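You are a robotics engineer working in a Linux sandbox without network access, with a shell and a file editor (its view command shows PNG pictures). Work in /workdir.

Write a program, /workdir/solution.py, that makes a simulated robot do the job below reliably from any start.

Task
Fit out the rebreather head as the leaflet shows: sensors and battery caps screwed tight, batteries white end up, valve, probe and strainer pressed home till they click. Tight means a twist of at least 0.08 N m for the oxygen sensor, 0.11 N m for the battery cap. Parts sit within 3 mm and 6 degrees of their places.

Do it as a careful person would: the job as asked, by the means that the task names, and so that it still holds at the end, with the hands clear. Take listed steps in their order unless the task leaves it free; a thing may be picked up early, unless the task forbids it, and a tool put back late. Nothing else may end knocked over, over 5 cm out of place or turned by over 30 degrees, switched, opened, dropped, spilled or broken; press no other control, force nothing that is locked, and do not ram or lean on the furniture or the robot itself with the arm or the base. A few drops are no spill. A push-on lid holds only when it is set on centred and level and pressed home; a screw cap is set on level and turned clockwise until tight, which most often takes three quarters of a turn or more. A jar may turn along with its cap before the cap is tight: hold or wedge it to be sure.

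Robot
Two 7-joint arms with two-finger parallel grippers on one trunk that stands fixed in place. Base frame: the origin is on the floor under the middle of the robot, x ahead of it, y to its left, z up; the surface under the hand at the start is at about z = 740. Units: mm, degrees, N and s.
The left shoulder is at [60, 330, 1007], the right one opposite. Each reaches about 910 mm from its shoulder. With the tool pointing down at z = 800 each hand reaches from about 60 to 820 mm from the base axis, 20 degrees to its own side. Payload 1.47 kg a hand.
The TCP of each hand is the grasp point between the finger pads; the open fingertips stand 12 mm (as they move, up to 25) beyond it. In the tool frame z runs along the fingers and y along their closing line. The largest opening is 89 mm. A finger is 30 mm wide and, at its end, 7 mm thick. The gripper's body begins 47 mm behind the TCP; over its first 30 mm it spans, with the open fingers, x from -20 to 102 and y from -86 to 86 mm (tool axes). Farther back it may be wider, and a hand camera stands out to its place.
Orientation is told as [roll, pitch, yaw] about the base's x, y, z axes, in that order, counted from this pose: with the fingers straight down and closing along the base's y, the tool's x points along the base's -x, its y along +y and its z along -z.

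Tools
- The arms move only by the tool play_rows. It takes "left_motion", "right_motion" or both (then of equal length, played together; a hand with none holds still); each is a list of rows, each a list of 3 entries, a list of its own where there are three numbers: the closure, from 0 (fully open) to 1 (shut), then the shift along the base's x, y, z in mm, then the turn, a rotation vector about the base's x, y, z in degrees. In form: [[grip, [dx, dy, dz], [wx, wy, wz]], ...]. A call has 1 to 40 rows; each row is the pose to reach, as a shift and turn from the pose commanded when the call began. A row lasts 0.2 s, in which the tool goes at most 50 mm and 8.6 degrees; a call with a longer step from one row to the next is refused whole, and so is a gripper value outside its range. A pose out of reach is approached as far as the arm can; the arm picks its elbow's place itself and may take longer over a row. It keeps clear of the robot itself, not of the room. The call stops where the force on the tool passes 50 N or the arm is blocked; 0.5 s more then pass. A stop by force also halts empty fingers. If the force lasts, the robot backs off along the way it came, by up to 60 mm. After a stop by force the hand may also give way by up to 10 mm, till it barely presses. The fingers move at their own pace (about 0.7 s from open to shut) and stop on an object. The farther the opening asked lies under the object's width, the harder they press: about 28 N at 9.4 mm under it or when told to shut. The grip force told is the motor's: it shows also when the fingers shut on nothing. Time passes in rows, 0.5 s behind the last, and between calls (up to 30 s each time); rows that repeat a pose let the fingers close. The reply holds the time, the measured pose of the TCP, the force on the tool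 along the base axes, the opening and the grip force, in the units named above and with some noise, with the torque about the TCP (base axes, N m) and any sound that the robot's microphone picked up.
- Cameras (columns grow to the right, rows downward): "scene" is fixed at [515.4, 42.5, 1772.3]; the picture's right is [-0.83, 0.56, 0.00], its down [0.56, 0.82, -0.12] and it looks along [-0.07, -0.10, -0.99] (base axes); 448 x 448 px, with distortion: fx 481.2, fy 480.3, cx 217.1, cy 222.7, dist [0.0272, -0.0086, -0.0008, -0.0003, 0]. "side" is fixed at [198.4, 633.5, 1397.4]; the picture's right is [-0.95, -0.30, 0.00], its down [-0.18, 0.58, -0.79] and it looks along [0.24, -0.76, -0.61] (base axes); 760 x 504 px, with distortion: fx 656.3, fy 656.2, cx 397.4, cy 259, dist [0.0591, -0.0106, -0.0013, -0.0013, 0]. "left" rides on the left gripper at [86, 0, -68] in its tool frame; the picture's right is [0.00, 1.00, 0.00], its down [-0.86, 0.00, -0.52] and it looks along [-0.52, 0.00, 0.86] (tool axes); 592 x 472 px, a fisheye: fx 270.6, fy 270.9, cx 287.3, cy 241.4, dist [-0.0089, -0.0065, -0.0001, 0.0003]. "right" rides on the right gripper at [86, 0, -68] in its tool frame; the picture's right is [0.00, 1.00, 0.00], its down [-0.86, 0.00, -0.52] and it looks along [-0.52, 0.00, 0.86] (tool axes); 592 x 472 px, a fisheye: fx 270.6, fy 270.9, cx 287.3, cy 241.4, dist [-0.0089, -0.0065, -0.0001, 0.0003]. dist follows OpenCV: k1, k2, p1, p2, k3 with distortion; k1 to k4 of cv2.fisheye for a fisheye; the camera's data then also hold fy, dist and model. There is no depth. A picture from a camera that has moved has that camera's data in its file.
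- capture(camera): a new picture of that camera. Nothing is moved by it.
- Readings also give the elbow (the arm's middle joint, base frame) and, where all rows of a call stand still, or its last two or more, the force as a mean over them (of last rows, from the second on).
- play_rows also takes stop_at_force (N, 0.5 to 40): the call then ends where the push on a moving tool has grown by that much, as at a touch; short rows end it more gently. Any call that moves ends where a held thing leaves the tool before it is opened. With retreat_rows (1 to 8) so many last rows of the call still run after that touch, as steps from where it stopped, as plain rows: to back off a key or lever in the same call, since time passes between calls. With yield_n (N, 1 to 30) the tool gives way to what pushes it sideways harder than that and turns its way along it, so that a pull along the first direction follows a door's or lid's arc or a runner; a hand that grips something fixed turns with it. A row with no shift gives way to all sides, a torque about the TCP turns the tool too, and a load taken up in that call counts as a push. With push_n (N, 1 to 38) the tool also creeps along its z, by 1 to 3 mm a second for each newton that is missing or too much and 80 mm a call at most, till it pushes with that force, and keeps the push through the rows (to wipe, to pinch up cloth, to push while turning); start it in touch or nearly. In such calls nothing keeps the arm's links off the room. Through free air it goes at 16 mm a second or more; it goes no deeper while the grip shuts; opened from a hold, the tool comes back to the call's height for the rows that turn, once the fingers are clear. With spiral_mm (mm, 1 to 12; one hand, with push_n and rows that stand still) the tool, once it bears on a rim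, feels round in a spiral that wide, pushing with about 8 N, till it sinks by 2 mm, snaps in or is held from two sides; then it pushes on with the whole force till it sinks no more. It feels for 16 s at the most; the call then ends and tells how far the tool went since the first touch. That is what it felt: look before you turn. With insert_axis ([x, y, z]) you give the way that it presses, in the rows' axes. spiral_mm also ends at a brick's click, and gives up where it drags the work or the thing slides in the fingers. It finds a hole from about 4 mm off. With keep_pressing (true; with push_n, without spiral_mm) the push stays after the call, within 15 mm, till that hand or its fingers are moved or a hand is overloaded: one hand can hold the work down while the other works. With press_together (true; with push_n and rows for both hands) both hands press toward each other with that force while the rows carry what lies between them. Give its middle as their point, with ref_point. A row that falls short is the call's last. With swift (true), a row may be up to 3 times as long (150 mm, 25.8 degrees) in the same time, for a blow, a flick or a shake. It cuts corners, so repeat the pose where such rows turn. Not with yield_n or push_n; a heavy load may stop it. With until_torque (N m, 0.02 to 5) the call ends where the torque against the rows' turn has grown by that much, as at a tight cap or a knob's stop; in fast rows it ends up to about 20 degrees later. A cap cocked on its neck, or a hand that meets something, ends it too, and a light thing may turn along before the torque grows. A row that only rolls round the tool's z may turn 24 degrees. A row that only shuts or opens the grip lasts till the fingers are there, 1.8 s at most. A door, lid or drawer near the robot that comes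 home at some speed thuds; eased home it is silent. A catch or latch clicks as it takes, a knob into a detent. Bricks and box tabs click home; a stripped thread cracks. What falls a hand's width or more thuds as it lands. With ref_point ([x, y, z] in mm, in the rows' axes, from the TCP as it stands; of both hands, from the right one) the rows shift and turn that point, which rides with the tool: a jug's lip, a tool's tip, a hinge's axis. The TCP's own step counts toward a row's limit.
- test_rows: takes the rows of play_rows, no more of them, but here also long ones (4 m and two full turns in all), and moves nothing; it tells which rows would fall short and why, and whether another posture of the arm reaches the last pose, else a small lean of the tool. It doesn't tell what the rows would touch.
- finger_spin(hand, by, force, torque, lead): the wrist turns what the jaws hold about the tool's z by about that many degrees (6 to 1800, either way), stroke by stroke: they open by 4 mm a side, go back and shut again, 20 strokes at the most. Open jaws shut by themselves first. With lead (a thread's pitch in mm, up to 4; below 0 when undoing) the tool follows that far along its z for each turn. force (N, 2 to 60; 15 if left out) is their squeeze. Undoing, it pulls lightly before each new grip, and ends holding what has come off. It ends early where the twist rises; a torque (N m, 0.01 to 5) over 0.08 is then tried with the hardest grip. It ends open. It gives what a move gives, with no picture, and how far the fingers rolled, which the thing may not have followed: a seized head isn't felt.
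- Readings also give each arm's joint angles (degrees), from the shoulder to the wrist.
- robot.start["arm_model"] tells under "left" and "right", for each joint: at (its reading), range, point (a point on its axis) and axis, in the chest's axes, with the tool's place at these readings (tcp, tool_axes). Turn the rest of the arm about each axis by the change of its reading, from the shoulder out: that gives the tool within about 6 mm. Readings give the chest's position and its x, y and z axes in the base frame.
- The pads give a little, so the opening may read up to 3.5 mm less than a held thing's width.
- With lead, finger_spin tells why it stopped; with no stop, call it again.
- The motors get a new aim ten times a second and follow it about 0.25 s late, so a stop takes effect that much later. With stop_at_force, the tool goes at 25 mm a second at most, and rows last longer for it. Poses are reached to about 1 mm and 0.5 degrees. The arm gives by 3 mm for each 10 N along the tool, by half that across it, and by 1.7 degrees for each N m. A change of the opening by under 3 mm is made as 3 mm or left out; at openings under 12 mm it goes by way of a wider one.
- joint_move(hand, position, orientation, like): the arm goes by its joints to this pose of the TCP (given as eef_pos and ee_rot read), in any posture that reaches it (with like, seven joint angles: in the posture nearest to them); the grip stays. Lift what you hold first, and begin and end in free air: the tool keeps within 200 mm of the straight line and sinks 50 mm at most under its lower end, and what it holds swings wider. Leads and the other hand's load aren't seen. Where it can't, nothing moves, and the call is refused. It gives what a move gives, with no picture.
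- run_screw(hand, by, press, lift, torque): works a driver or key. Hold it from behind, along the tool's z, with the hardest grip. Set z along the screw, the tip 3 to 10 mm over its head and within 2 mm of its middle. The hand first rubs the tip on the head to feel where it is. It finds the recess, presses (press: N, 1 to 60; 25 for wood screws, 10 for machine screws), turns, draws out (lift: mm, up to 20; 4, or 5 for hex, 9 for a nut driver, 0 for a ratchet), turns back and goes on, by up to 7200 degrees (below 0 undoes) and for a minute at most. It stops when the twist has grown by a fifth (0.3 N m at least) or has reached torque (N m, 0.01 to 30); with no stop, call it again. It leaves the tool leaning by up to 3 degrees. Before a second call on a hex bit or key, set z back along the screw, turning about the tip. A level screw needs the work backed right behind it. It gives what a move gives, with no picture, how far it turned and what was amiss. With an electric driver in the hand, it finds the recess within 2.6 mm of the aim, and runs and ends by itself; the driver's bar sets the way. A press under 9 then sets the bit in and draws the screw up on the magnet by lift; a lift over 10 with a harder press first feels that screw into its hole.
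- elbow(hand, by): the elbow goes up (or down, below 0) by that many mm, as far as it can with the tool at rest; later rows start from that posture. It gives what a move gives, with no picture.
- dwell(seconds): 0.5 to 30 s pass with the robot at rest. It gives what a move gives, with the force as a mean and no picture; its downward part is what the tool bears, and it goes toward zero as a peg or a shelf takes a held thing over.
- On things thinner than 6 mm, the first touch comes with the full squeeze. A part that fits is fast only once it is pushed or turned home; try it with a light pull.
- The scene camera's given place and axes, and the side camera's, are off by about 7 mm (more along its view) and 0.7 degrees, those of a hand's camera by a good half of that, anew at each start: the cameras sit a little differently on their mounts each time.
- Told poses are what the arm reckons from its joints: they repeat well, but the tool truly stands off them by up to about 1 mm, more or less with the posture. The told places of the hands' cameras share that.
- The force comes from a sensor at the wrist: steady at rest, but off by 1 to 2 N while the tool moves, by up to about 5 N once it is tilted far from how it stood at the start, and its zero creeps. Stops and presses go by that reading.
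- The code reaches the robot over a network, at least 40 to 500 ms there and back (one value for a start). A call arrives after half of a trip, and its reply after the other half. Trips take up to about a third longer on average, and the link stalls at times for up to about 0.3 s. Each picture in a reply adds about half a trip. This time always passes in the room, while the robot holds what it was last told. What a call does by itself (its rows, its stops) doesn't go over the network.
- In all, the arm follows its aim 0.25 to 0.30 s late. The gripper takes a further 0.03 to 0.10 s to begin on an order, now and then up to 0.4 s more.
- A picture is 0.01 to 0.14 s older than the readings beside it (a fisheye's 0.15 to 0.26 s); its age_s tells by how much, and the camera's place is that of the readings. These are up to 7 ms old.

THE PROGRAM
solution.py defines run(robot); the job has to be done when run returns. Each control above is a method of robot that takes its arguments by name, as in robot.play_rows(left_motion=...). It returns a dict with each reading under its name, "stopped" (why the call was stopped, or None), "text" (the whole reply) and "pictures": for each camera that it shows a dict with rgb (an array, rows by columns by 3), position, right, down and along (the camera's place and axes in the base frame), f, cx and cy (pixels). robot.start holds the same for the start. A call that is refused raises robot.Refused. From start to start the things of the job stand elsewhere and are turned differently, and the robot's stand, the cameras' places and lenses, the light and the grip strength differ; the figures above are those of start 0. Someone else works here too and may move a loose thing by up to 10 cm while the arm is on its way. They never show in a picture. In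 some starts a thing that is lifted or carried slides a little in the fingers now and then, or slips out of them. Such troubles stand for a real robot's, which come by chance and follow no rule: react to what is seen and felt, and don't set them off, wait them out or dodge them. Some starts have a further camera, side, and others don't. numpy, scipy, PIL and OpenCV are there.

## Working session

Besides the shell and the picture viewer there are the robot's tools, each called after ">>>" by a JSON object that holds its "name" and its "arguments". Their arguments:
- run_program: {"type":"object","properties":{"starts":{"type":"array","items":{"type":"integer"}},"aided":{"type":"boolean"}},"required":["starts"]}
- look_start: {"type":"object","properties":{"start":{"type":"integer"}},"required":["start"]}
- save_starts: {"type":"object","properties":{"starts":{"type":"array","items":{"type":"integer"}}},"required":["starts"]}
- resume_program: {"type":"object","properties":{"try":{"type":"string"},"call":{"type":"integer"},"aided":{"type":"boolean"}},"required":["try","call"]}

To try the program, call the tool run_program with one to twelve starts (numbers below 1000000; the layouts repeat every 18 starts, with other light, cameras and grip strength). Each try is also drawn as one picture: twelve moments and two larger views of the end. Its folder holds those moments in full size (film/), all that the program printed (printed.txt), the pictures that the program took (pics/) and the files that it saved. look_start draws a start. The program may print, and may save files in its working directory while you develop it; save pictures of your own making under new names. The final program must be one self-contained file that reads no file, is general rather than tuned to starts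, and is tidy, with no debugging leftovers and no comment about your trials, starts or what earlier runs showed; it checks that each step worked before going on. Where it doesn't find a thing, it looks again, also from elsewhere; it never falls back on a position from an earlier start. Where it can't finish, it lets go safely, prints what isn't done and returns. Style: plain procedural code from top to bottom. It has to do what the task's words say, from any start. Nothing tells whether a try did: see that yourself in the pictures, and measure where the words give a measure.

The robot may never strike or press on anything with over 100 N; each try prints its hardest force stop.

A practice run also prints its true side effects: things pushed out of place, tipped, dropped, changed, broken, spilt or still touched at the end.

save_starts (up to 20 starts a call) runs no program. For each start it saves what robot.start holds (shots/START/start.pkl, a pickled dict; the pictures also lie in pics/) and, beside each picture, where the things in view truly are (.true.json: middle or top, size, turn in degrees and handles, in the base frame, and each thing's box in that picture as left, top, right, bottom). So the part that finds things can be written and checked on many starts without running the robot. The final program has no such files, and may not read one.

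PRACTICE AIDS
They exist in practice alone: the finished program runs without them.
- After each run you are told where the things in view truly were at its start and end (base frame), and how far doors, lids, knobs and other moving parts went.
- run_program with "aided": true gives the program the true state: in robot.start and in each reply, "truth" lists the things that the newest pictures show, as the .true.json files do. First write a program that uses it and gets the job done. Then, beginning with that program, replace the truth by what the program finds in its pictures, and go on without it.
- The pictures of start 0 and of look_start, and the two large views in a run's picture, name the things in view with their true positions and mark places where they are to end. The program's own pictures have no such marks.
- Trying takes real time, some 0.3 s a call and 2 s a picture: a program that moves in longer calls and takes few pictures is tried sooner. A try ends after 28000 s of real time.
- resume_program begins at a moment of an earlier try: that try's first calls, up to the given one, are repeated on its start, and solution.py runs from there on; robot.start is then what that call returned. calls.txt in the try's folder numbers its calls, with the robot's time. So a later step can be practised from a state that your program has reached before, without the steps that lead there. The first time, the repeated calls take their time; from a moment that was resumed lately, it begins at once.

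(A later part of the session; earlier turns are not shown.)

```bash
cd /workdir && cat src/d_motion.py src/e_camera.py src/f_scene.py
```

```text
# Moving the arms


def listen(reply):
    for line in reply["text"].splitlines():
        if line.startswith("heard"):
            world["sounds"] += [sound for sound in ("snap", "click", "pop") if sound in line]


def clicked():
    """Whether a part was heard to click home, and not to come out again."""
    return bool(world["sounds"]) and world["sounds"][-1] != "pop"


def send(control, **arguments):
    """Calls a control of the robot and keeps its readings."""
    try:
        world["reading"] = getattr(world["robot"], control)(**arguments)
    except world["robot"].Refused as refusal:
        raise Setback(f"{control} was refused: {refusal}")
    world["commanded"].pop(arguments.get("hand"), None)
    listen(world["reading"])
    return world["reading"]


def tool(hand):
    """Measured position and axes of a hand's TCP."""
    reading = world["reading"]
    axes = Rotation.from_euler("xyz", reading[hand + "_ee_rot"], degrees=True).as_matrix()
    return np.array(reading[hand + "_eef_pos"]), axes @ TOOL_DOWN


def commanded(hand):
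    """The pose from which a hand's next rows count."""
    return world["commanded"].get(hand) or tool(hand)


def note_arrival(hand, pose):
    """The readings scatter about the commanded pose, so they correct it only in part unless it was missed."""
    position, axes = tool(hand)
    shift, twist = position - pose[0], turn_vector(axes @ pose[1].T)
    share = 0.3 if length(shift) < 1.3 and length(twist) < 0.8 and not world["reading"]["stopped"] else 1
    world["commanded"][hand] = pose[0] + share * shift, turn(share * twist) @ pose[1]


def width(hand):
    return world["reading"][hand + "_gripper_width"]


def joints(hand):
    return np.array(world["reading"][hand + "_joint angles"])


def arm_strain(hand, position, axes):
    """How far the arm must stretch for a pose, the wrist's twist from its middle, and its bend."""
    shoulder, z = world["shoulder"][hand], axes[..., 2]
    flange = position - FLANGE * z
    side = unit(across(shoulder - flange, z))
    for _ in range(3):
        line = flange + 76 * side - shoulder
        stretch = length(line)[..., None]
        ahead = (297.7**2 - 351.2**2 + stretch**2) / (2 * stretch)
        rise = np.sqrt(np.maximum(297.7**2 - ahead**2, 0)) + 77
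        forearm = shoulder + ahead * unit(line) + rise * unit(across(UP, unit(line)))
        side = unit(across(forearm - flange, z))
    twist = np.degrees(np.arctan2(-dot(side, axes[..., 1]), -dot(side, axes[..., 0])))
    return stretch[..., 0], twist[..., 0], angle(flange + 76 * side - forearm, z)


def joint_senses(hand):
    """The signs with which the first joint reads a heading and the last one a twist."""
    model = world["robot"].start["arm_model"][hand]
    return np.sign(model["axis"][0][2]), -np.sign(np.dot(model["axis"][6], np.array(model["tool_axes"])[2]))


def outward(hand, position):
    return unit(across(position - world["shoulder"][hand], UP))


def eased(hand, position, axes, limit=636):
    """The pose, leant outward as far as the arm needs to reach it."""
    for _ in range(100):
        if arm_strain(hand, position, axes)[0] <= limit:
            break
        axes = turn(0.5 * np.cross(outward(hand, position), UP)) @ axes
    return position, axes


def path(hand, start, goal, step, turn_step, unwind=False):
    """Poses on a straight line; with unwind the tool rolls the way that the wrist allows."""
    (p0, r0), (p1, r1) = start, goal
    lean = swing(r0[:, 2], r1[:, 2])
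    roll = turn_vector((turn(lean) @ r0).T @ r1)[2]

    def poses(count):
        s = np.arange(count + 1)[:, None] / count
        return p0 + s * (p1 - p0), turn(s * lean) @ r0 @ turn(s * roll * UP)

    if unwind:
        twist = np.unwrap(arm_strain(hand, *poses(24))[1], period=360)
        twist += 360 * round((joint_senses(hand)[1] * joints(hand)[6] - twist[0]) / 360)
        roll += 360 * round(twist[-1] / 360)
    count = max(length(p1 - p0) / step, (length(lean) + abs(roll)) / turn_step)
    return list(zip(*poses(int(count) + 1)))[1:]


def play(tracks, **options):
    """Plays lists of poses, one for each hand named, in as few calls as will do; returns why it was stopped."""
    count = max(len(track) for track in tracks.values())
    tracks = {hand: track + track[-1:] * (count - len(track)) for hand, track in tracks.items()}
    for first in range(0, count, 40):
        motions = {}
        for hand, track in tracks.items():
            p0, r0 = commanded(hand)
            steps = [((p - p0).tolist(), turn_vector(r @ r0.T).tolist()) for p, r in track[first : first + 40]]
            motions[hand + "_motion"] = [[world["grip"][hand], shift, twist] for shift, twist in steps]
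        stopped = send("play_rows", **motions, **options)["stopped"]
        for hand, track in tracks.items():
            note_arrival(hand, track[: first + 40][-1])
        if stopped:
            break
    for hand, hold in list(world["held"].items()):
        if width(hand) < 0.2 * hold["width"] or (list(tracks) == [hand] and "left the tool" in (stopped or "")):
            raise Setback(f"the {world['held'].pop(hand)['kind']} slipped out of the {hand} hand")
    return stopped


def move(hand, position, axes=None, step=25, rest=0, **options):
    """A straight move, with some rows at rest after it; returns why it was stopped."""
    start = commanded(hand)
    track = path(hand, start, (position, start[1] if axes is None else axes), step, 8.4)
    return play({hand: track + track[-1:] * rest}, **options)


def shift_by(hand, shift, **options):
    return move(hand, commanded(hand)[0] + shift, **options)


def stay(hand, rows, **options):
    return play({hand: [commanded(hand)] * rows}, **options)


def load(hand):
    """The force with which something bears a hand up."""
    return world["reading"][hand + "_contact_force"][2]


def press(hand, spot, force, depth):
    """From a touch, presses down in steps until a click, a force or a depth; returns the force reached.

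    The arm gives way under the load, also outward, so its aim is moved to keep the TCP over a spot.
    The load is taken off again at the end.
    """
    (aim, axes), zero, lowest = commanded(hand), load(hand), tool(hand)[0][2] - depth
    step = 2.5 * UP + 0.5 * outward(hand, spot)
    for _ in range(30):
        aim = aim - step - 0.8 * across(tool(hand)[0] - spot, UP)
        if move(hand, aim, axes, rest=2):
            return 0
        world["commanded"][hand], reached = (aim, axes), load(hand) - zero
        if clicked() or reached > force or tool(hand)[0][2] < lowest:
            break
    move(hand, tool(hand)[0], axes, step=5, rest=2)
    return reached


def set_opening(hand, opening, wait=True):
    """Sets the opening in mm, at once or along with the next move."""
    world["grip"][hand] = float(np.clip(1 - opening / FULL_OPENING, 0, 1))
    if wait:
        stay(hand, 1)


def flight_level():
    tops = [middle(part)[2] + height(part["kind"]) / 2 for part in world["loose"] + fitted_parts()]
    return max(tops + [TABLE_Z + SOCKETS["left battery"][2]]) + 18


def hover(hand, position, axes):
    """A pose raised until the hand and its load clear everything, and drawn back from the leaflet."""
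    level = flight_level()
    body = np.vstack([hand_shell(round(width(hand)))] + [shell(part) for h, part in world["held"].items() if h == hand])
    for _ in range(2):
        position = position + UP * max(level - position[2] - (body @ axes[2]).min(), 0)
        axes = eased(hand, position, axes, 642)[1]
    while "leaflet" in world and clearance(leaflet_shell(), [(position, axes)], 60) < 14:
        position = position + [-6, 0, 2]
    return position, axes


def route(hand, goal):
    """Poses that lead up, across and down to a goal."""
    start = tool(hand)
    above, over = hover(hand, *start), hover(hand, *goal)
    corners = [above] * (3 if length(above[0] - start[0]) > 3 else 1)
    corners += [hover(hand, *pose) for pose in path(hand, above, over, 55, 17, unwind=True)]
    corners += [over] * (2 if length(over[0] - goal[0]) > 3 else 0) + [goal] * 4
    return [pose for a, b in zip([start] + corners, corners) for pose in path(hand, a, b, 60, 20)]


def arrived(hand, goal):
    position, axes = tool(hand)
    return length(position - goal[0]) < 4 and length(turn_vector(axes @ goal[1].T)) < 2.5


def reset_posture(hand, goal):
    """Goes to a pose over the goal by the joints, with the elbow up and the wrist unwound."""
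    move(hand, *hover(hand, *tool(hand)))
    position, axes = hover(hand, *goal)
    position, axes = eased(hand, position + 45 * UP, axes)
    move(hand, *eased(hand, tool(hand)[0] + 45 * UP, tool(hand)[1]))
    x, y, _ = outward(hand, position - FLANGE * axes[:, 2])
    first, last = joint_senses(hand)
    like = [first * np.degrees(np.arctan2(y, x)), 20, 0, 80, 0, 80, last * float(arm_strain(hand, position, axes)[1])]
    orientation = Rotation.from_matrix(axes @ TOOL_DOWN).as_euler("xyz", degrees=True)
    try:
        send("joint_move", hand=hand, position=position.tolist(), orientation=orientation.tolist(), like=[float(a) for a in like])
    except Setback:
        send("elbow", hand=hand, by=150)


def travel(goals):
    """Takes each hand named over everything to its goal, where it comes to rest."""
    play({hand: route(hand, goal) for hand, goal in goals.items()}, swift=True)
    for hand, goal in goals.items():
        if not arrived(hand, goal) or abs(joints(hand)[2]) > 80:
            reset_posture(hand, goal)
            play({hand: route(hand, goal)}, swift=True)
        if not arrived(hand, goal):
            world["failed"].append((hand, *goal))
            raise Setback(f"the {hand} hand did not get where it was sent")


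def outward_pose(hand, position, lean=0.0):
    """A pose with the camera on the far side and the fingers leant outward."""
    ahead = outward(hand, position)
    return eased(hand, position, turn(lean * np.cross(ahead, UP)) @ frame(-UP, ahead))


def rest_pose(hand):
    return outward_pose(hand, world["shoulder"][hand] + [310, 170 * SIDE[hand], -10])
# Pictures


def aim(view):
    """Sets a view's camera pose from the tool's pose and the camera's mounting."""
    position, axes = view["tool"]
    offset, tilt = world["mount"][view["hand"]]
    shift = world["calibration"][view["hand"]]
    view["eye"] = position + axes @ (offset + tilt @ shift[:3])
    view["axes"] = axes @ tilt @ turn(shift[3:])
    return view


def make_view(hand, picture):
    view = dict(picture, hand=hand, tool=tool(hand), width=width(hand), maps={})
    view["image"] = cv2.GaussianBlur(picture["rgb"].astype(np.float32), (0, 0), 0.6)
    return aim(view)


def look(hand):
    reply = world["robot"].capture(camera=hand)
    listen(reply)
    return make_view(hand, reply["pictures"][hand])


def project(view, points):
    local = (points - view["eye"]) @ view["axes"]
    x, y, z = local[..., 0], local[..., 1], local[..., 2]
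    k = view["dist"]
    radius = np.hypot(x, y) + 1e-9
    t = np.arctan2(radius, z)
    t2 = t * t
    scale = t * (1 + t2 * (k[0] + t2 * (k[1] + t2 * (k[2] + t2 * k[3])))) / radius
    return np.stack([view["f"] * x * scale + view["cx"], view["fy"] * y * scale + view["cy"]], axis=-1)


def sample(image, pixels, method=cv2.INTER_LINEAR):
    """Image values at any array of pixels; 0 outside the image."""
    flat = pixels.reshape(-1, 2).astype(np.float32)
    table = np.resize(flat, (len(flat) // 1024 + 1, 1024, 2))
    values = cv2.remap(image, table, None, method).reshape(-1, *image.shape[2:])
    return values[: len(flat)].reshape(pixels.shape[:-1] + image.shape[2:])


def in_picture(view, points):
    pixels = project(view, points)
    rows, columns = view["image"].shape[:2]
    inside = (pixels > 6).all(-1) & (pixels < [columns - 6, rows - 6]).all(-1)
    return inside & (angle(points - view["eye"], view["axes"][:, 2]) < 59)


def behind_hand(view, points):
    """Which points a hand hides from its own camera."""
    position, axes = view["tool"]
    eye = (view["eye"] - position) @ axes
    rays = ((points - view["eye"]) @ axes + 1e-9)[..., None, :]
    low, high = (corner[:9] for corner in hand_boxes(view["width"]))
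    near, far = (low - eye) / rays, (high - eye) / rays
    enter, leave = np.minimum(near, far).max(axis=-1), np.maximum(near, far).min(axis=-1)
    return ((enter < leave) & (enter < 1) & (leave > 0)).any(axis=-1)


def visible(view, points, bodies=()):
    """Which points a view shows, past its own hand and the given solids."""
    shown = in_picture(view, points) & ~behind_hand(view, points)
    for stack, position, axes in bodies:
        hits = pierce(stack, (view["eye"] - position) @ axes, (points - position) @ axes, 0.4)
        shown &= hits.min(axis=1) > 0.998
    return shown


def set_gain(hand, views):
    """Balances a camera on the board."""
    spots = grid(marks(-120, 120, 12), marks(-264, 264, 12), [BOARD_HEIGHT])
    spots = standing(spots[abs(spots[:, 1]) > 120], world["board"])
    values = [sample(view["image"], project(view, spots[visible(view, spots)])) for view in views]
    world["gain"][hand] = BOARD_COLOUR / np.median(np.concatenate(values), axis=0)


def balanced(view):
    """Hue, saturation and brightness of a view, with the board as the measure of white and of light."""
    hsv = cv2.cvtColor(view["image"] * world["gain"][view["hand"]].astype(np.float32), cv2.COLOR_RGB2HSV)
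    hues, saturations = COLOURS["board"][:2]
    board = (abs(hsv[..., 0] - np.mean(hues)) < 9) & (abs(hsv[..., 1] - np.mean(saturations)) < 0.08)
    board &= hsv[..., 2] > 0.5
    hsv[..., 2] /= np.median(hsv[..., 2][board]) if board.sum() > 3000 else 1
    return cv2.split(hsv)


def colour_map(view, colour):
    """How well each pixel matches a colour, in 64ths. "light" and "bluish" are measures that need no balance."""
    if colour not in view["maps"]:
        if colour == "light":
            match = np.log1p(view["image"] @ np.float32([0.06, 0.04, 0]))
        elif colour == "bluish":
            match = np.clip(2 + 2 * np.log((view["image"][..., 2] + 8) / (view["image"][..., 0] + 8)), 0, 3.9)
        else:
            match = 1
            for values, (low, high), soft in zip(balanced(view), COLOURS[colour], (6, 0.06, 0.1)):
                off = (values - (low + high) / 2 + 180) % 360 - 180
                match = match * np.clip(1 + ((high - low) / 2 - abs(off)) / soft, 0, 1)
        view["maps"][colour] = np.uint8(64 * match + 0.5)
    return view["maps"][colour]


def colour_at(view, colour, pixels):
    return sample(colour_map(view, colour), pixels) / np.float32(64)


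def colour_match(view, colours, pixels):
    """How well pixels match the colours named for their first axis."""
    match = np.zeros(pixels.shape[:-1], np.float32)
    for colour in np.unique(colours):
        match[colours == colour] = colour_at(view, colour, pixels[colours == colour])
    return match


def edge_errors(view, points, tangents, outward, reach, strength):
    """Looks across each projected edge point for the edge in the picture.

    strength turns the pixels along the search lines into edge strengths. Returns the points, their
    errors in pixels, how these change with the points' positions, and the strengths found.
    """
    pixels = project(view, points)
    slope = np.stack([project(view, points + 0.1 * e) - pixels for e in np.eye(3)], axis=-1) * 10
    along = unit(np.einsum("nij,nj->ni", slope, tangents))
    normal = along[:, ::-1] * [1, -1]
    normal *= np.where(dot(normal, np.einsum("nij,nj->ni", slope, outward)) < 0, -1, 1)
    steps = np.arange(-reach - 2.5, reach + 2.6, 0.5)
    lines = pixels[:, None] + steps[:, None] * normal[:, None]
    values = sum(sample(view["image"], lines + s * along[:, None], cv2.INTER_CUBIC) for s in (-0.7, 0.7))
    found, weights = strength((values[:, 5:-3] - values[:, 3:-5]) / 2, lines)
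    steps = steps[4:-4]
    peaks = (found[:, 1:-1] >= found[:, :-2]) & (found[:, 1:-1] > found[:, 2:])
    ranked = peaks * (found * weights)[:, 1:-1] / (1 + (steps[1:-1] / reach) ** 2)
    best, rows = np.argmax(ranked, axis=1) + 1, np.arange(len(points))
    a, b, c = (found[rows, best + i] for i in (-1, 0, 1))
    errors = steps[best] + 0.25 * np.clip((a - c) / np.minimum(a - 2 * b + c, -1e-6), -1, 1)
    strengths = (found * weights)[rows, best] * (ranked.max(axis=1) > 0)
    return points, errors, np.einsum("ni,nij->nj", normal, slope), strengths


def brightening(signs):
    """Edge strength for edges that get brighter (1) or darker (-1) outward."""
    return lambda change, lines: (change @ [0.6, 0.4, 0.0] * np.reshape(signs, (-1, 1)), 1)


def trust(errors, strengths, reach):
    """Weights of edge points: strong ones that agree with the model count."""
    return np.sqrt(np.clip((strengths - 2) / 8, 0, 1)) / (1 + (2 * errors / reach) ** 2)


def outline_errors(view, part, bodies, reach):
    """Edge errors along the visible outline of a part."""
    edges = outline(part, view["eye"])
    shown = visible(view, edges[0], bodies)
    points, tangents, outward, inside, outside = (column[shown] for column in edges)

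    def strength(change, lines):
        match = colour_match(view, inside, lines)
        within, beyond = (match[:, :-8] + match[:, 1:-7]) / 2, (match[:, 8:] + match[:, 7:-1]) / 2
        border = (0.3 + 1.7 * within) * (1 - 0.8 * beyond)
        return length(change), np.where((inside != outside)[:, None], border, 0.8)

    return edge_errors(view, points, tangents, outward, reach, strength)


def ring_points(names, radius, count):
    spokes = heading(spread(0, 360, 360 / count))
    rings = [np.array(SOCKETS[name][:3]) + spokes * radius(*SOCKETS[name][3:]) for name in names]
    return np.reshape(rings, (-1, 3)), np.tile(spokes, (len(names), 1))


def open_sockets():
    return [name for name in SOCKETS if name not in world["fitted"]]


def ring_errors(view, head, bodies, reach):
    """Edge errors on the rims of the open sockets."""
    outer, spokes = ring_points(open_sockets(), lambda outer, inner: outer, 24)
    inner = ring_points(open_sockets(), lambda outer, inner: inner, 24)[0]
    points = standing(np.vstack([outer, inner]), head)
    shown = visible(view, points, bodies)
    spokes = (np.vstack([spokes, spokes]) @ turn(head[3] * UP).T)[shown]
    signs = np.repeat([-1, 1], len(outer))[shown]
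    return edge_errors(view, points[shown], np.cross(UP, spokes), spokes, reach, brightening(signs))


def finger_outline(view):
    """The outline of the hand's own fingers: points, tangents and outward directions."""
    tip = np.array([0, view["width"] / 2, fingertip(view["width"])])
    pieces = []
    for side, (start, end, outward) in itertools.product((-1, 1), FINGER_EDGES):
        line = np.linspace(start, end, 10) + tip
        pieces.append(np.stack([line, 0 * line + unit(line[-1] - line[0]), 0 * line + outward]) * [1, side, 1])
    position, axes = view["tool"]
    points, tangents, outward = np.concatenate(pieces, axis=1) @ axes.T
    return points + position, tangents, outward


def finger_errors(view, reach):
    return edge_errors(view, *finger_outline(view), reach, brightening(1))


def solve(rows, values):
    return np.linalg.lstsq(np.vstack(rows), np.concatenate(values), rcond=None)[0]


def agreement(errors, strengths):
    """The share of edge points at which the picture has an edge."""
    return np.sum(np.clip(strengths / 6, 0, 1) * (abs(errors) < 1.1)) / (len(errors) + 10)
# Finding the head, the board and the leaflet


def search(views, clues, guess, spans, step, headings):
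    """The spot near a guess at which a body's clues show best, and how well.

    A clue is a colour, points that have it, partners that haven't, and the most a pair may count.
    """
    shifts = grid(marks(-spans[0], spans[0], step), marks(-spans[1], spans[1], step), [0])[:, None]
    best = (-np.inf, guess)
    for degrees in headings:
        spot, scores = guess + [0, 0, 0, degrees], 0
        for view, (colour, *pair, most) in itertools.product(views, clues):
            points, partners = (standing(p, spot) + shifts for p in pair)
            contrast = colour_at(view, colour, project(view, points)) - colour_at(view, colour, project(view, partners))
            shown = in_picture(view, points) & in_picture(view, partners)
            scores = scores + (np.clip(contrast / most, -1, 1) * shown).sum(axis=1)
        if scores.max() > best[0]:
            best = (scores.max(), spot + np.append(shifts[scores.argmax()], 0))
    return best[1], best[0] / len(views) / sum(len(clue[1]) for clue in clues)


def head_clues():
    """The bright rims of the open sockets, and the colours of the parts that are in place."""
    names = [name for name in open_sockets() if "battery" not in name]
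    rims_and_beside = (lambda outer, inner: (outer + inner) / 2, lambda outer, inner: outer + 3.5)
    clues = [("light", *(ring_points(names, radius, 8)[0] for radius in rims_and_beside), 0.4)] if names else []
    spokes = heading(spread(0, 360, 45))
    for place, level in world["fitted"].items():
        kind, socket = PLACES[place][:2]
        if kind in ("sensor", "probe", "cap", "strainer"):
            top, radius = np.array([*SOCKETS[socket][:2], level + GRIPS[kind][1]]), GRIPS[kind][2] / 2
            colour = next(section[3] for section in STACKS[kind] if section[1] == GRIPS[kind][1])
            clues.append((colour, top + (radius - 3) * spokes, top + (radius + 4) * spokes, 1))
    return clues


def board_edges(margin):
    """Points a margin inside the edge of the board's blue top, and their partners outside it."""
    a, b = BOARD_HALF - BOARD_BORDER
    edges = np.vstack([grid((-a, a), marks(-260, 260, 40), [0]), grid(marks(-120, 120, 30), (-b, b), [0])])
    outward = (abs(edges) == [a, b, 0]) * np.sign(edges)
    return [edges + side * margin * outward + BOARD_HEIGHT * UP for side in (-1, 1)]


def find_disc(views):
    """Finds the head anywhere on the table as a dark disc in the midst of the blue board."""
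    spokes = heading(spread(0, 360, 20))
    disc, around = 80 * spokes + HEAD_HEIGHT * UP, 108 * spokes + BOARD_HEIGHT * UP
    inside, outside = (points - HEAD_ON_BOARD for points in board_edges(20))
    clues = [("light", disc + 18 * spokes, disc, 0.6), ("bluish", around, disc, 0.4), ("bluish", inside, outside, 0.4)]
    world["head"] = search(views, clues, np.array([600, 0, TABLE_Z, 0]), (260, 360), 8, [0])[0]


def find_sockets(view):
    """Finds where the head is and how it is turned, from above it; a camera may show it nearer or farther than it is."""
    guesses = [world["head"] * [1, 1, 0, 0] + [0, 0, TABLE_Z + rise, 0] for rise in (-10, 0, 10)]
    spots = [search([view], head_clues(), guess, (36, 36), 2.5, np.arange(-180, 180, 4))[0] for guess in guesses]
    fits = [search([view], head_clues(), spot, (4, 4), 1, marks(-3, 3, 1)) for spot in spots]
    world["head"], score = max(fits, key=lambda found: found[1])
    world["head"][2] = TABLE_Z
    return score


def find_board(views):
    """Finds the board by the edge of its blue top."""
    for margin, span, step in ((10, 110, 7), (4, 9, 1.8), (1.5, 3, 0.6)):
        clue, headings = ("board", *board_edges(margin), 0.8), marks(-margin, margin, margin / 4)
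        world["board"] = search(views, [clue], world["board"], (span, span), step, headings)[0]


def find_leaflet(views):
    """Finds the foot of the leaflet, which stands behind the board, by its white margin."""
    foot, side = grid([0], marks(-190, 190, 20), [0]) + 4 * LEAFLET_SLOPE, marks(20, 270, 18)[:, None] * LEAFLET_SLOPE
    edges = np.vstack([foot, side + LEAFLET_HALF * LEFT, side - LEAFLET_HALF * LEFT])
    outward = np.vstack([0 * foot - LEAFLET_SLOPE, 0 * side + LEFT, 0 * side - LEFT])
    spot = np.append(standing([195, 0, 0], world["board"]), world["board"][3])
    for margin, spans, step, turns in ((6, (50, 160), 5, marks(-15, 15, 2.5)), (3, (7, 7), 1.5, marks(-2, 2, 1))):
        clue = ("light", edges - margin * outward, edges + margin * outward, 0.15)
        spot = search(views, [clue], spot, spans, step, turns)[0]
    world["leaflet"] = spot


def camera_shift(views):
    """How far a hand's camera sits off its told place, from where it shows the dark fingers."""
    best = np.zeros(3)
    for span, step in ((18, 2), (3, 0.6)):
        shifts, scores = best + grid(*[marks(-span, span, step)] * 3), 0
        for view in views:
            points, _, outward = finger_outline(view)
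            points = points - (shifts @ view["axes"].T)[:, None]
            inside, outside = (colour_at(view, "light", project(view, points + s * step * outward)) for s in (-1, 1))
            scores = scores + np.clip(outside - inside, -0.7, 0.7).sum(axis=1)
        best = shifts[scores.argmax()]
    return best


def calibrate(hand, views):
    """Fits a hand camera's mounting, and the head's spot, to views of the head and the fingers."""
    correction = world["calibration"][hand] = np.zeros(6)
    correction[:3] = camera_shift([aim(view) for view in views])
    seen = np.array([search([aim(view)], head_clues(), world["head"], (21, 21), 1.5, (-2, 0, 2))[0] for view in views])
    head = np.median(seen, axis=0)
    drift = seen[:, :3] - head[:3]
    leeway = np.concatenate([[4, 4, 4, 0.4, 0.4, 0.4], [99, 99, 1, 99], np.full(drift.size, 0.4)])
    for reach in (4, 4, 3, 3, 2, 2):
        state = np.concatenate([correction, [0, 0, head[2] - TABLE_Z, 0], drift.ravel()])
        rows, values, matched = [np.diag(1 / leeway)], [-state / leeway], []
        for i, view in enumerate(map(aim, views)):
            rings = ring_errors(view, head + np.append(drift[i], 0), (), reach)
            for on_rings, (points, errors, slopes, found) in ((True, rings), (False, finger_errors(view, reach))):
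                row = np.zeros((len(points), len(leeway)))
                row[:, :3] = -slopes @ view["axes"]
                row[:, 3:6] = np.radians(np.cross(slopes, points - view["eye"]) @ view["axes"])
                if on_rings:
                    row[:, 6:9] = row[:, 10 + 3 * i : 13 + 3 * i] = slopes
                    row[:, 9] = np.radians(np.cross(points - head[:3], slopes)[:, 2])
                    matched.append(agreement(errors, found))
                weight = trust(errors, found, reach)
                rows.append(row * weight[:, None])
                values.append(errors * weight)
        change = solve(rows, values)
        correction += change[:6]
        head, drift = head + change[6:10], drift + change[10:].reshape(-1, 3)
    world["head"] = head
    return min(matched)


def fit_head(view, reaches):
    """Fits the head, with the parts that are in place, to one view; returns how well it agrees."""
    leeway = np.array([20, 20, 0.7, 20])
    for reach in reaches:
        head, parts, held = world["head"], fitted_parts(), solids(held_parts(), head=False)
        bodies = solids(parts) + held
        pieces = [ring_errors(view, head, bodies, reach)]
        pieces += [outline_errors(view, part, solids(parts[:i] + parts[i + 1 :]) + held, reach) for i, part in enumerate(parts)]
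        points, errors, slopes, found = (np.concatenate(column) for column in zip(*pieces))
        weight = trust(errors, found, reach) * np.where(np.arange(len(points)) < len(pieces[0][0]), 1, 0.5)
        rows = np.column_stack([slopes, np.radians(np.cross(points - head[:3], slopes)[:, 2])]) * weight[:, None]
        world["head"] = head + solve([rows, np.diag(1 / leeway)], [errors * weight, [0, 0, TABLE_Z - head[2], 0] / leeway])
    return agreement(errors, found)


def track_head(view):
    """Follows the head, which is loose and may have slid."""
    before = world["head"]
    if fit_head(view, (4, 3, 2, 2)) < 0.5:
        world["head"] = search([view], head_clues(), before, (20, 20), 1.5, marks(-8, 8, 2))[0]
        if fit_head(view, (5, 4, 3, 2, 2)) < 0.4:
            world["head"] = before
            raise Setback("the head is not where it was")
```

```bash
cd /workdir && cat src/g_parts.py src/h_plan.py
```

```text
# Finding the parts


def colour_scores(views, kind, positions, axes):
    """For many poses of a part: the share of its outside that has the right colour, and how much that covers."""
    points, normals, areas, colours = skin(kind)
    points, normals = placed(points, positions, axes), normals @ np.swapaxes(axes, -1, -2)
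    groups = (colours[:, None] == np.unique(colours)).astype(float)
    areas = areas / np.sqrt(groups @ (areas @ groups)) * np.where(np.isin(colours, ("white", "steel")), 0.3, 1)
    shown, matched = 0, 0
    for view in views:
        weights = np.maximum(dot(normals, unit(view["eye"] - points))[..., 0], 0) * areas
        shown += weights.sum(axis=1)
        matched += np.sum(weights * colour_match(view, colours, np.swapaxes(project(view, points), 0, 1)).T, axis=1)
    return matched / shown, (matched - 0.45 * shown) / (0.55 * len(views) * areas.sum() / 4)


def fit(part, views, bodies, reaches=(5, 4, 3, 2, 2), leeway=(20, 20, 20, 30, 30, 30), basis=np.eye(3), pivot=None):
    """Fits a part's pose to its edges. Leeway is the expected error in mm and degrees along basis."""
    part, moved, leeway = dict(part), np.zeros(6), np.array(leeway, float)
    centre = middle(part) if pivot is None else pivot
    for reach in reaches:
        pieces = [outline_errors(view, part, bodies, reach) for view in views]
        points, errors, slopes, found = (np.concatenate(column) for column in zip(*pieces))
        weight = trust(errors, found, reach)
        rows = np.hstack([slopes @ basis, np.radians(np.cross(points - centre, slopes)) @ basis]) * weight[:, None]
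        change = solve([rows, np.diag(1 / leeway)], [errors * weight, -moved / leeway])
        moved += change
        rotation, shift = turn(basis @ change[3:]), basis @ change[:3]
        part["position"] = centre + shift + rotation @ (part["position"] - centre)
        part["axes"], centre = rotation @ part["axes"], centre + shift
    part["edges"] = agreement(errors, found)
    part["colour"] = colour_scores(views, part["kind"], part["position"][None], part["axes"][None])[0][0]
    return part


def on_ground(part):
    """A part that is seen just over the ground, or in it, is put onto it. The sleeve's ends are alike."""
    if part["kind"] == "sleeve" and part["axes"][2, 2] < 0:
        part = end_for_end(part)
    points = shell(part)
    gap = (points[:, 2] - ground(points)).min()
    return dict(part, position=part["position"] - gap * UP * (abs(gap) < 3.5))


def refine(part, views, bodies):
    """Fits a loose part to close views; one that nearly stands or lies level is taken to do so if that fits."""
    seen = fit(part, views, bodies, (7, 5, 3, 2, 2))
    axis = seen["axes"][:, 2]
    level = np.sign(axis[2]) * UP if abs(axis[2]) > 0.7 else unit(across(axis, UP))
    if angle(axis, level) < 10:
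        axes = turn(swing(axis, level)) @ seen["axes"]
        settled = dict(seen, position=middle(seen) - level * height(part["kind"]) / 2, axes=axes)
        settled = fit(settled, views, bodies, (2, 2), (5, 5, 5, 0.05, 0.05, 30))
        seen = settled if settled["edges"] > seen["edges"] - 0.04 else seen
    return on_ground(seen)


def merit(part):
    return part["colour"] + part["edges"]


def behind_leaflet(eye, points):
    spot = world["leaflet"]
    eye, points = ((p - spot[:3]) @ turn(spot[3] * UP) @ frame(LEAFLET_SLOPE, AHEAD) for p in (eye, points))
    crossing = eye + (points - eye) * (eye[0] / (eye[0] - points[:, :1]))
    return (points[:, 0] > -4) & (abs(crossing[:, 1]) < LEAFLET_HALF + 4) & (crossing[:, 2] < LEAFLET_LENGTH + 4)


def best_views(views, point, bodies, count):
    """Near views that show the space around a point from different sides."""
    around = point + np.vstack([np.zeros(3), 14 * heading(spread(0, 360, 60))]) + 8 * UP
    around = around[distance_to(bodies, around) > 0]
    wide = point + 36 * heading(spread(0, 360, 45))
    good, chosen = [], []
    for view in views:
        if visible(view, wide).all() and not behind_leaflet(view["eye"], point[None]).any():
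            if visible(view, around, bodies).sum() > 0.7 * len(around):
                good.append(view)
    sights = np.reshape([view["eye"] - point for view in good], (-1, 3))
    costs = length(sights)
    for _ in range(min(count, len(good))):
        best = costs.argmin()
        chosen.append(good[best])
        costs += 5 * np.maximum(30 - angle(sights, sights[best]), 0)
        costs[best] = np.inf
    return chosen


def work_space(breadth):
    """A grid of points over the part of the table where things can lie."""
    points = standing(grid(marks(-250, 330, 5), marks(-breadth, breadth, 5), [5, 15, 28, 44]), world["board"])
    points[:, 2] += ground(points) - TABLE_Z
    local = (points - world["leaflet"][:3]) @ turn(world["leaflet"][3] * UP)
    in_leaflet = (abs(local[:, 1]) < LEAFLET_HALF + 4) & (local @ np.cross(LEFT, LEAFLET_SLOPE) > -4)
    return points[~in_leaflet]


def unexplained(view, bodies):
    """Which pixels of a view show neither its own hand nor one of some solids."""
    mask = np.zeros(view["image"].shape[:2], np.float32)
    cv2.circle(mask, (round(view["cx"]), round(view["cy"])), round(view["f"] * 1.03), 1, -1)
    shapes = [placed(box_shell(low, high, 50), *view["tool"]) for low, high in list(zip(*hand_boxes(view["width"])))[:9]]
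    shapes += [placed(cylinder_shell(*section[:3]), position, axes) for stack, position, axes in bodies for section in stack]
    for points in shapes:
        cv2.fillConvexPoly(mask, cv2.convexHull(project(view, points).round().astype(np.int32)), 0)
    return cv2.erode(mask, np.ones((3, 3)))


def seeds(views, colour, points, bodies):
    """Points at which several views show a patch of a colour, the surest and nearest to the board first."""
    votes, counts = 0, 0
    for view in views:
        mask = unexplained(view, bodies)
        match = colour_map(view, colour) / np.float32(64)
        patches = cv2.blur(match * mask, (5, 5)) * np.clip(2 - 4 * cv2.blur(match, (91, 91)), 0, 1)
        both = sample(np.dstack([patches, mask]), project(view, points))
        votes, counts = votes + both[:, 0], counts + both[:, 1]
    agreed = votes / (counts + 1.5)
    points, agreed = points[agreed > 0.2], agreed[agreed > 0.2]
    beyond = length(np.maximum(abs(points - world["board"][:3])[:, :2] - BOARD_HALF, 0))
    points, found = points[np.argsort(np.minimum(beyond, 100) / 300 - agreed)], []
    while len(points) and len(found) < 14:
        found.append(points[0])
        points = points[length(points[:, :2] - points[0, :2]) > 28]
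    return found


def rough_poses(views, kind, seed, level):
    """Resting poses of a part that explain the colours, with the point at a level over its foot near a seed."""
    random = np.random.default_rng(0)
    if kind == "bar":
        axes = turn((world["head"][3] + np.arange(-90, 90, 15))[:, None] * UP)
    else:
        leaning = [heading(spread(0, 360, 45)) + slope * UP for slope in (-0.55, 0.55)]
        axes = frame(np.vstack([UP, -UP, heading(spread(0, 360, 22.5)), *leaning]), [0.6, 0.7, 0.4])
    keys = np.tile(seed, (len(axes), 1))
    for shift, lean, tries, keep in ((10, 0, 32, 12), (7, 10, 32, 9), (4, 10, 32, 7), (2.5, 6, 24, 6), (1.5, 3, 24, 5)):
        noise = (random.normal(size=(2, len(axes), tries, 3)) * (np.arange(tries) > 0)[:, None]).reshape(2, -1, 3)
        axes = turn(lean * noise[0] * ([0, 0, 1] if kind == "bar" else 1)) @ np.repeat(axes, tries, axis=0)
        keys = np.repeat(keys, tries, axis=0) + shift * noise[1] * [1, 1, 0]
        points = placed(skin(kind)[0], keys - level * axes[..., 2], axes)
        keys[:, 2] -= (points[..., 2] - ground(points)).min(axis=1) - 11 * (kind == "bar")
        tilts = angle(axes[..., 2], UP)
        scores = colour_scores(views, kind, keys - level * axes[..., 2], axes)[1]
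        scores -= 0.003 * abs((tilts + 45) % 90 - 45) + 0.1 * (tilts > 135)
        tops = tries * np.arange(len(scores) // tries) + scores.reshape(-1, tries).argmax(axis=1)
        best = []
        for i in tops[np.argsort(-scores[tops])]:
            if len(best) < keep and all(angle(axes[i, :, 2], axes[j, :, 2]) > 30 or kind == "bar" for j in best):
                best.append(i)
        keys, axes, scores = keys[best], axes[best], scores[best]
    good = scores > max(-0.12, scores[0] - 0.4)
    return [dict(kind=kind, position=k - level * a[:, 2], axes=a) for k, a in zip(keys[good], axes[good])]


def best_fit(guesses, views, bodies):
    """The best of some guesses at a part after fitting; it may leave its resting pose if that fits better."""

    def likelihood(part):
        return merit(part) - 0.08 * (part["axes"][2, 2] < -0.7)

    fits = [fit(part, views, bodies, (4, 3, 2), (4, 4, 2, 3, 3, 10)) for part in guesses]
    for count in (2, 1, 1):
        fits = sorted(fits, key=likelihood, reverse=True)[:count]
        fits += [fit(part, views, bodies, (5, 4, 3, 2, 2)) for part in fits]
    return max(fits, key=likelihood, default=None)


def plausible(part):
    return part is not None and part["edges"] > 0.42 and part["colour"] > 0.42 and merit(part) > 1.1


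def missing(kind):
    """How many parts of a kind are neither in place, nor in a hand, nor found."""
    open_places = [place for place in PLACES if PLACES[place][0] == kind and place not in world["fitted"]]
    return len(open_places) - sum(part["kind"] == kind for part in [*world["held"].values(), *world["loose"]])


def select(candidates):
    """The best candidates that don't overlap, no more of a kind than are missing."""
    chosen = []
    for part in sorted(candidates, key=merit, reverse=True):
        wanted = sum(p["kind"] == part["kind"] for p in chosen) < missing(part["kind"])
        if wanted and distance_to(solids(chosen, head=False), middle(part)) > 4:
            chosen.append(part)
    return chosen


def find_parts(views, colour, points, others):
    """The loose parts that a colour gives away. They are sought on the head last."""
    kinds = {kind: level for kind, level in KEY_COLOURS[colour].items() if missing(kind) > 0}
    found, bodies, count = [], solids(others), sum(map(missing, kinds))
    for on_head in (False, True):
        for seed in seeds(views, colour, points, solids(others, head=not on_head)) if len(select(found)) < count else ():
            sure = [part for part in select(found) if merit(part) > 1.5]
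            near = best_views(views, seed, bodies, 4)
            if len(sure) < count and len(near) > 1 and distance_to(solids(sure, head=False), seed) > 8:
                fits = [best_fit(rough_poses(near[:3], kind, seed, kinds[kind]), near, bodies) for kind in kinds]
                found += [part for part in fits if plausible(part) and distance_to(bodies, middle(part)) > 4]
    return [on_ground(part) for part in select(found)]


def find_loose_parts(views, breadth=480):
    """Adds the missing parts that lie within some breadth to either side of the board's middle."""
    points = work_space(breadth)
    for colour in KEY_COLOURS:
        world["loose"] += find_parts(views, colour, points, world["loose"] + fitted_parts())
# Choosing holds and poses. A hold is a part's pose in the tool frame, with its width and a cost.


def axial_hold(kind, pitch, level, over, cost):
    """The part lies between the pads, its top pitched from the palm toward the camera.

    The point of its axis that is at a level over its foot lies so far behind the fingertips.
    """
    axes, span = turn(-pitch * LEFT) @ TOOL_DOWN, GRIPS[kind][2]
    position = (fingertip(span) - over) * UP - level * axes[:, 2]
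    return dict(kind=kind, position=position, axes=axes, width=span, cost=cost)


def top_holds(kind, pitches=(0, 10, -10, 20, -20, 30, -30)):
    _, top, _, depth = GRIPS[kind]
    holds = [axial_hold(kind, pitch, top - depth, 0, abs(pitch) / 10) for pitch in pitches]
    if kind == "bar":
        holds = [dict(hold, axes=hold["axes"] @ turn(spin * UP)) for hold in holds for spin in (90, -90)]
    return holds


def side_holds(kind, levels, pitches):
    """Holds across a part in which its axis runs far enough behind the fingertips not to be squeezed out."""
    low, top, span, _ = GRIPS[kind]
    holds, deepest = [], min(span / 2 - 2.5, 10)
    for level, pitch, over in itertools.product(levels, pitches, marks(0, deepest, 2.5)):
        between_pads = np.clip([level - 10, level + 10], low + 2, top - 2) - level
        bite = over + max(between_pads * np.cos(np.radians(pitch)))
        if bite > 4:
            cost = abs(level - (low + top) / 2) / 10 + abs(pitch - 90) / 40 + max(7 - bite, 0) / 2 + (deepest - over) / 20
            holds += [axial_hold(kind, sign * pitch, level, over, cost + 0.3 * (sign > 0)) for sign in (-1, 1)]
    return holds


def carrying_holds(kind):
    """Any hold that will do to take a part to another spot, also by its stub or from end to end."""
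    holds = top_holds(kind)
    for pitch, over in itertools.product((-90, 90), (4, 6)) if kind in STUBS else ():
        holds.append(dict(axial_hold(kind, pitch, STUBS[kind][0], over, 5 - over / 5), width=STUBS[kind][1]))
    if kind != "bar":
        holds += side_holds(kind, np.linspace(*GRIPS[kind][:2], 5), (50, 60, 70, 80, 90, 105, 120))
    span = height(kind)
    for sign, over, aside in itertools.product((-1, 1), (3, 5, 7), (-6, 0, 6)) if kind != "bar" and span < 70 else ():
        position, cost = np.array([aside, -sign * span / 2, fingertip(span) - over]), 4 + (abs(aside) - over) / 5
        holds.append(dict(kind=kind, position=position, axes=frame(sign * LEFT, -UP), width=span, cost=cost))
    return holds


def tool_pose(part, hold, spin=0.0):
    """Where the tool is when it has a part in a hold, for one or many spins about the part's axis."""
    axes = part["axes"] if part["kind"] == "bar" else frame(part["axes"][:, 2], UP + 0.001 * AHEAD)
    axes = axes @ turn(np.multiply.outer(spin, UP)) @ hold["axes"].T
    return part["position"] - axes @ hold["position"], axes


def backed_off(pose, distance):
    return pose[0] - distance * pose[1][..., 2], pose[1]


def taking_pose(given, taken, spin):
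    """The pose, in the giver's tool frame, in which the other hand takes a part over; None if there is no room."""
    pose = tool_pose(dict(given, kind="bar", axes=frame(given["axes"][:, 2], LEFT)), taken, spin)
    giver, openings = hand_shell(given["width"]), taken["width"] + np.array([0, TAKING_GAP])
    return pose if all(clearance(giver, [pose, backed_off(pose, 25)], opening) > 1.8 for opening in openings) else None


def deepest_taking(given, taken, spin):
    """The hold by the top that is as deep as the giver's fingers allow, and the pose for it."""
    for short in marks(0, 6, 1):
        hold = dict(taken, position=taken["position"] - short * taken["axes"][:, 2], cost=short / 2)
        pose = taking_pose(given, hold, spin)
        if pose:
            return hold, pose
    return None, None


def giving_holds(kind, taken):
    """The side holds that leave room for the other hand at the part's top."""
    low, top, _, depth = GRIPS[kind]
    levels = [level for level in top - depth - np.array([0, 9, 15, 18, 21, 24, 30]) if level > low - 7]
    holds = side_holds(kind, levels, (80, 90, 100, 112, 125, 140))
    return [hold for hold in holds if taking_pose(hold, taken, 0) or taking_pose(hold, taken, 180)]


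def arm_cost(hand, positions, axes):
    """How awkward poses are for an arm; inf where it can't reach them."""
    stretch, twist, bend = arm_strain(hand, positions, axes)
    lean = angle(axes[..., 2], -UP)
    cost = np.maximum(stretch - 615, 0) / 12 + np.maximum(240 - stretch, 0) / 20 + np.maximum(abs(twist) - 110, 0) / 30
    cost = cost + abs(twist) / 400 + (lean / 30) ** 2 + np.maximum(45 - bend, 0) / 10
    resting_arm = np.linspace(world["shoulder"][other(hand)], rest_pose(other(hand))[0], 8)
    apart = length(((positions - FLANGE * axes[..., 2])[..., None, :] - resting_arm)[..., :2]).min(axis=-1)
    failures = 0
    for failed_hand, position, failed_axes in world["failed"]:
        same = (length(positions - position) < 25) & (length(axes - failed_axes).max(axis=-1) < 0.35)
        failures = failures + same * (failed_hand == hand)
    cost = cost + np.maximum(240 - apart, 0) / 15 + 3 * failures
    beyond = (stretch > 649) | (abs(twist) > 165) | (bend < 25) | (lean > 75) | (apart < 190) | (failures > 1)
    return np.where(beyond, np.inf, cost)


def cheapest(hand, part, holds, points, gaps, rise=None):
    """The cheapest way to have a part in one of some holds, with room for the hand among points.

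    The hand comes along its own axis or, with a rise, from so much higher. Returns the cost, the
    hold, the tool's pose and the gap by which the fingers are open.
    """
    best = (np.inf, None, None, None)
    if not holds:
        return best
    spins = np.zeros(1) if part["kind"] == "bar" else np.arange(0, 360, 10)
    positions, axes = (np.concatenate(column) for column in zip(*[tool_pose(part, hold, spins) for hold in holds]))
    holds = [hold for hold in holds for _ in spins]
    starts = positions + rise * UP if rise else backed_off((positions, axes), APPROACH)[0]
    costs = np.maximum(arm_cost(hand, positions, axes), arm_cost(hand, starts, axes)) + [hold["cost"] for hold in holds]
    tips = np.array([[(x, y * (h["width"] / 2 + 10), fingertip(h["width"])) for x in (-15, 15) for y in (-1, 1)] for h in holds])
    tips = positions[:, None] + tips @ np.swapaxes(axes, 1, 2)
    costs[(tips[..., 2] - ground(tips)).min(axis=1) < 1] = np.inf
    for i in np.argsort(costs)[:900]:
        if costs[i] >= best[0]:
            break
        poses = [(positions[i] + share * (starts[i] - positions[i]), axes[i]) for share in (0, 0.4, 0.8)]
        shut = clearance(points, poses[:1], holds[i]["width"]) + 1
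        for gap in gaps if shut > 1.5 else ():
            room = min(shut, clearance(points, poses, holds[i]["width"] + gap))
            cost = costs[i] + max(4.5 - room, 0) * 1.5 + (gaps[0] - gap) / 4
            if room > 1.5 and cost < best[0]:
                best = (cost, holds[i], poses[0], gap)
            if room > 4.5:
                break
    return best


def best_grasp(hand, part, holds):
    return cheapest(hand, part, holds, obstacles(middle(part), part), (16, 12, 8))


def best_placing(hand, place, hold):
    rim, seat = PLACES[place][2:4]
    part = at_place(place, seat + 4)
    return cheapest(hand, part, [hold], obstacles(middle(part)), (RELEASE_GAP,), rim - seat + 4)


def plan(place):
    """The cheapest way to bring a part to a place: cost, part, first hand, its holds, and the hold handed over to."""
    kind, options = PLACES[place][0], []
    parts = [part for part in world["loose"] if part["kind"] == kind]
    for hand in HANDS:
        holds = [dict(hold, cost=best_placing(hand, place, hold)[0]) for hold in top_holds(kind)]
        holds = sorted([hold for hold in holds if hold["cost"] < np.inf], key=lambda hold: hold["cost"])
        options += [(best_grasp(hand, part, holds)[0], part, hand, holds, None) for part in parts]
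        for taken in holds[:3] if kind != "bar" else ():
            given, giver = giving_holds(kind, taken), other(hand)
            options += [(best_grasp(giver, part, given)[0] + taken["cost"] + 3, part, giver, given, taken) for part in parts]
    return min(options, key=lambda option: option[0], default=(np.inf,))


def meeting(giver, taken):
    """Poses of the giver and the taker in which they lean toward each other over the board, and the taker's spin."""
    given, options = world["held"][giver], []
    top = given["position"] + given["axes"][:, 2] * height(given["kind"])
    for spin in (0, 180):
        hold, pose = deepest_taking(given, taken, spin)
        stances = itertools.product(marks(-180, 180, 45), (-30, -15, 0, 15, 30), (-15, 0, 15))
        for y, yaw, lean in stances if hold else ():
            pair = frame(UP + pose[1][:, 2], UP - pose[1][:, 2])
            axes = turn(yaw * UP) @ turn(lean * AHEAD) @ frame(-UP, -SIDE[giver] * LEFT) @ pair.T
            origin = standing([-30, y, flight_level() + 55 - TABLE_Z], world["board"]) - axes @ top
            giving, taking = (origin, axes), (origin + axes @ pose[0], axes @ pose[1])
            cost = arm_cost(giver, *giving) + arm_cost(other(giver), *taking) + hold["cost"]
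            options.append((cost + abs(yaw) / 60 + 0.5 * (abs(y) < 130), giving, taking, spin))
    cost, *way = min(options, key=lambda option: option[0], default=(np.inf,))
    if cost == np.inf:
        raise Setback("the hands cannot meet")
    return way


def parking(hand):
    """A pose from which a hand sets its load down on a free spot of the board that both hands reach."""
    hold = world["held"][hand]
    kind, by_top = hold["kind"], hold["axes"][2, 2] < -0.8
    spots = standing(grid(marks(-110, 50, 20), marks(-250, 250, 20), [BOARD_HEIGHT]), world["board"])
    things = obstacles(world["board"][:3], radius=400)
    things = np.vstack([things[things[:, 2] > TABLE_Z + BOARD_HEIGHT + 2][::5], tool(hand)[0]])[:, :2]
    room = np.array([length(things - spot[:2]).min() for spot in spots])
    farthest = np.max([length((spots - shoulder)[:, :2]) for shoulder in world["shoulder"].values()], axis=0)
    costs = np.maximum(60 - room, 0) / 5 + np.maximum(farthest - 580, 0) / 15 + farthest / 300
    position, axes = outward_pose(hand, spots[np.argmin(costs)])
    reach = max(shell(hold)[:, 2].max(), fingertip(hold["width"]))
    options = [(99, (position + (reach + 5) * UP, axes))]
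    for i in np.argsort(costs)[:10]:
        points = obstacles(spots[i])
        for degrees in (0,) if by_top else (0, 45, -45, 90, -90, 180):
            axes = turn(world["head"][3] * UP) if by_top else frame(heading(degrees), UP)
            part = dict(kind=kind, position=spots[i] - axes[:, 2] * height(kind) / 2, axes=axes)
            part["position"][2] += spots[i, 2] + 5 - shell(part)[:, 2].min()
            if distance_to(solids([part], head=False), points[points[:, 2] > spots[i, 2] + 2]).min() > 4:
                cost, _, pose, _ = cheapest(hand, part, [dict(hold, cost=0)], points, (RELEASE_GAP,), 30)
                options.append((cost + costs[i] + abs(degrees) / 180, pose))
    return min(options, key=lambda option: option[0])[1]
```

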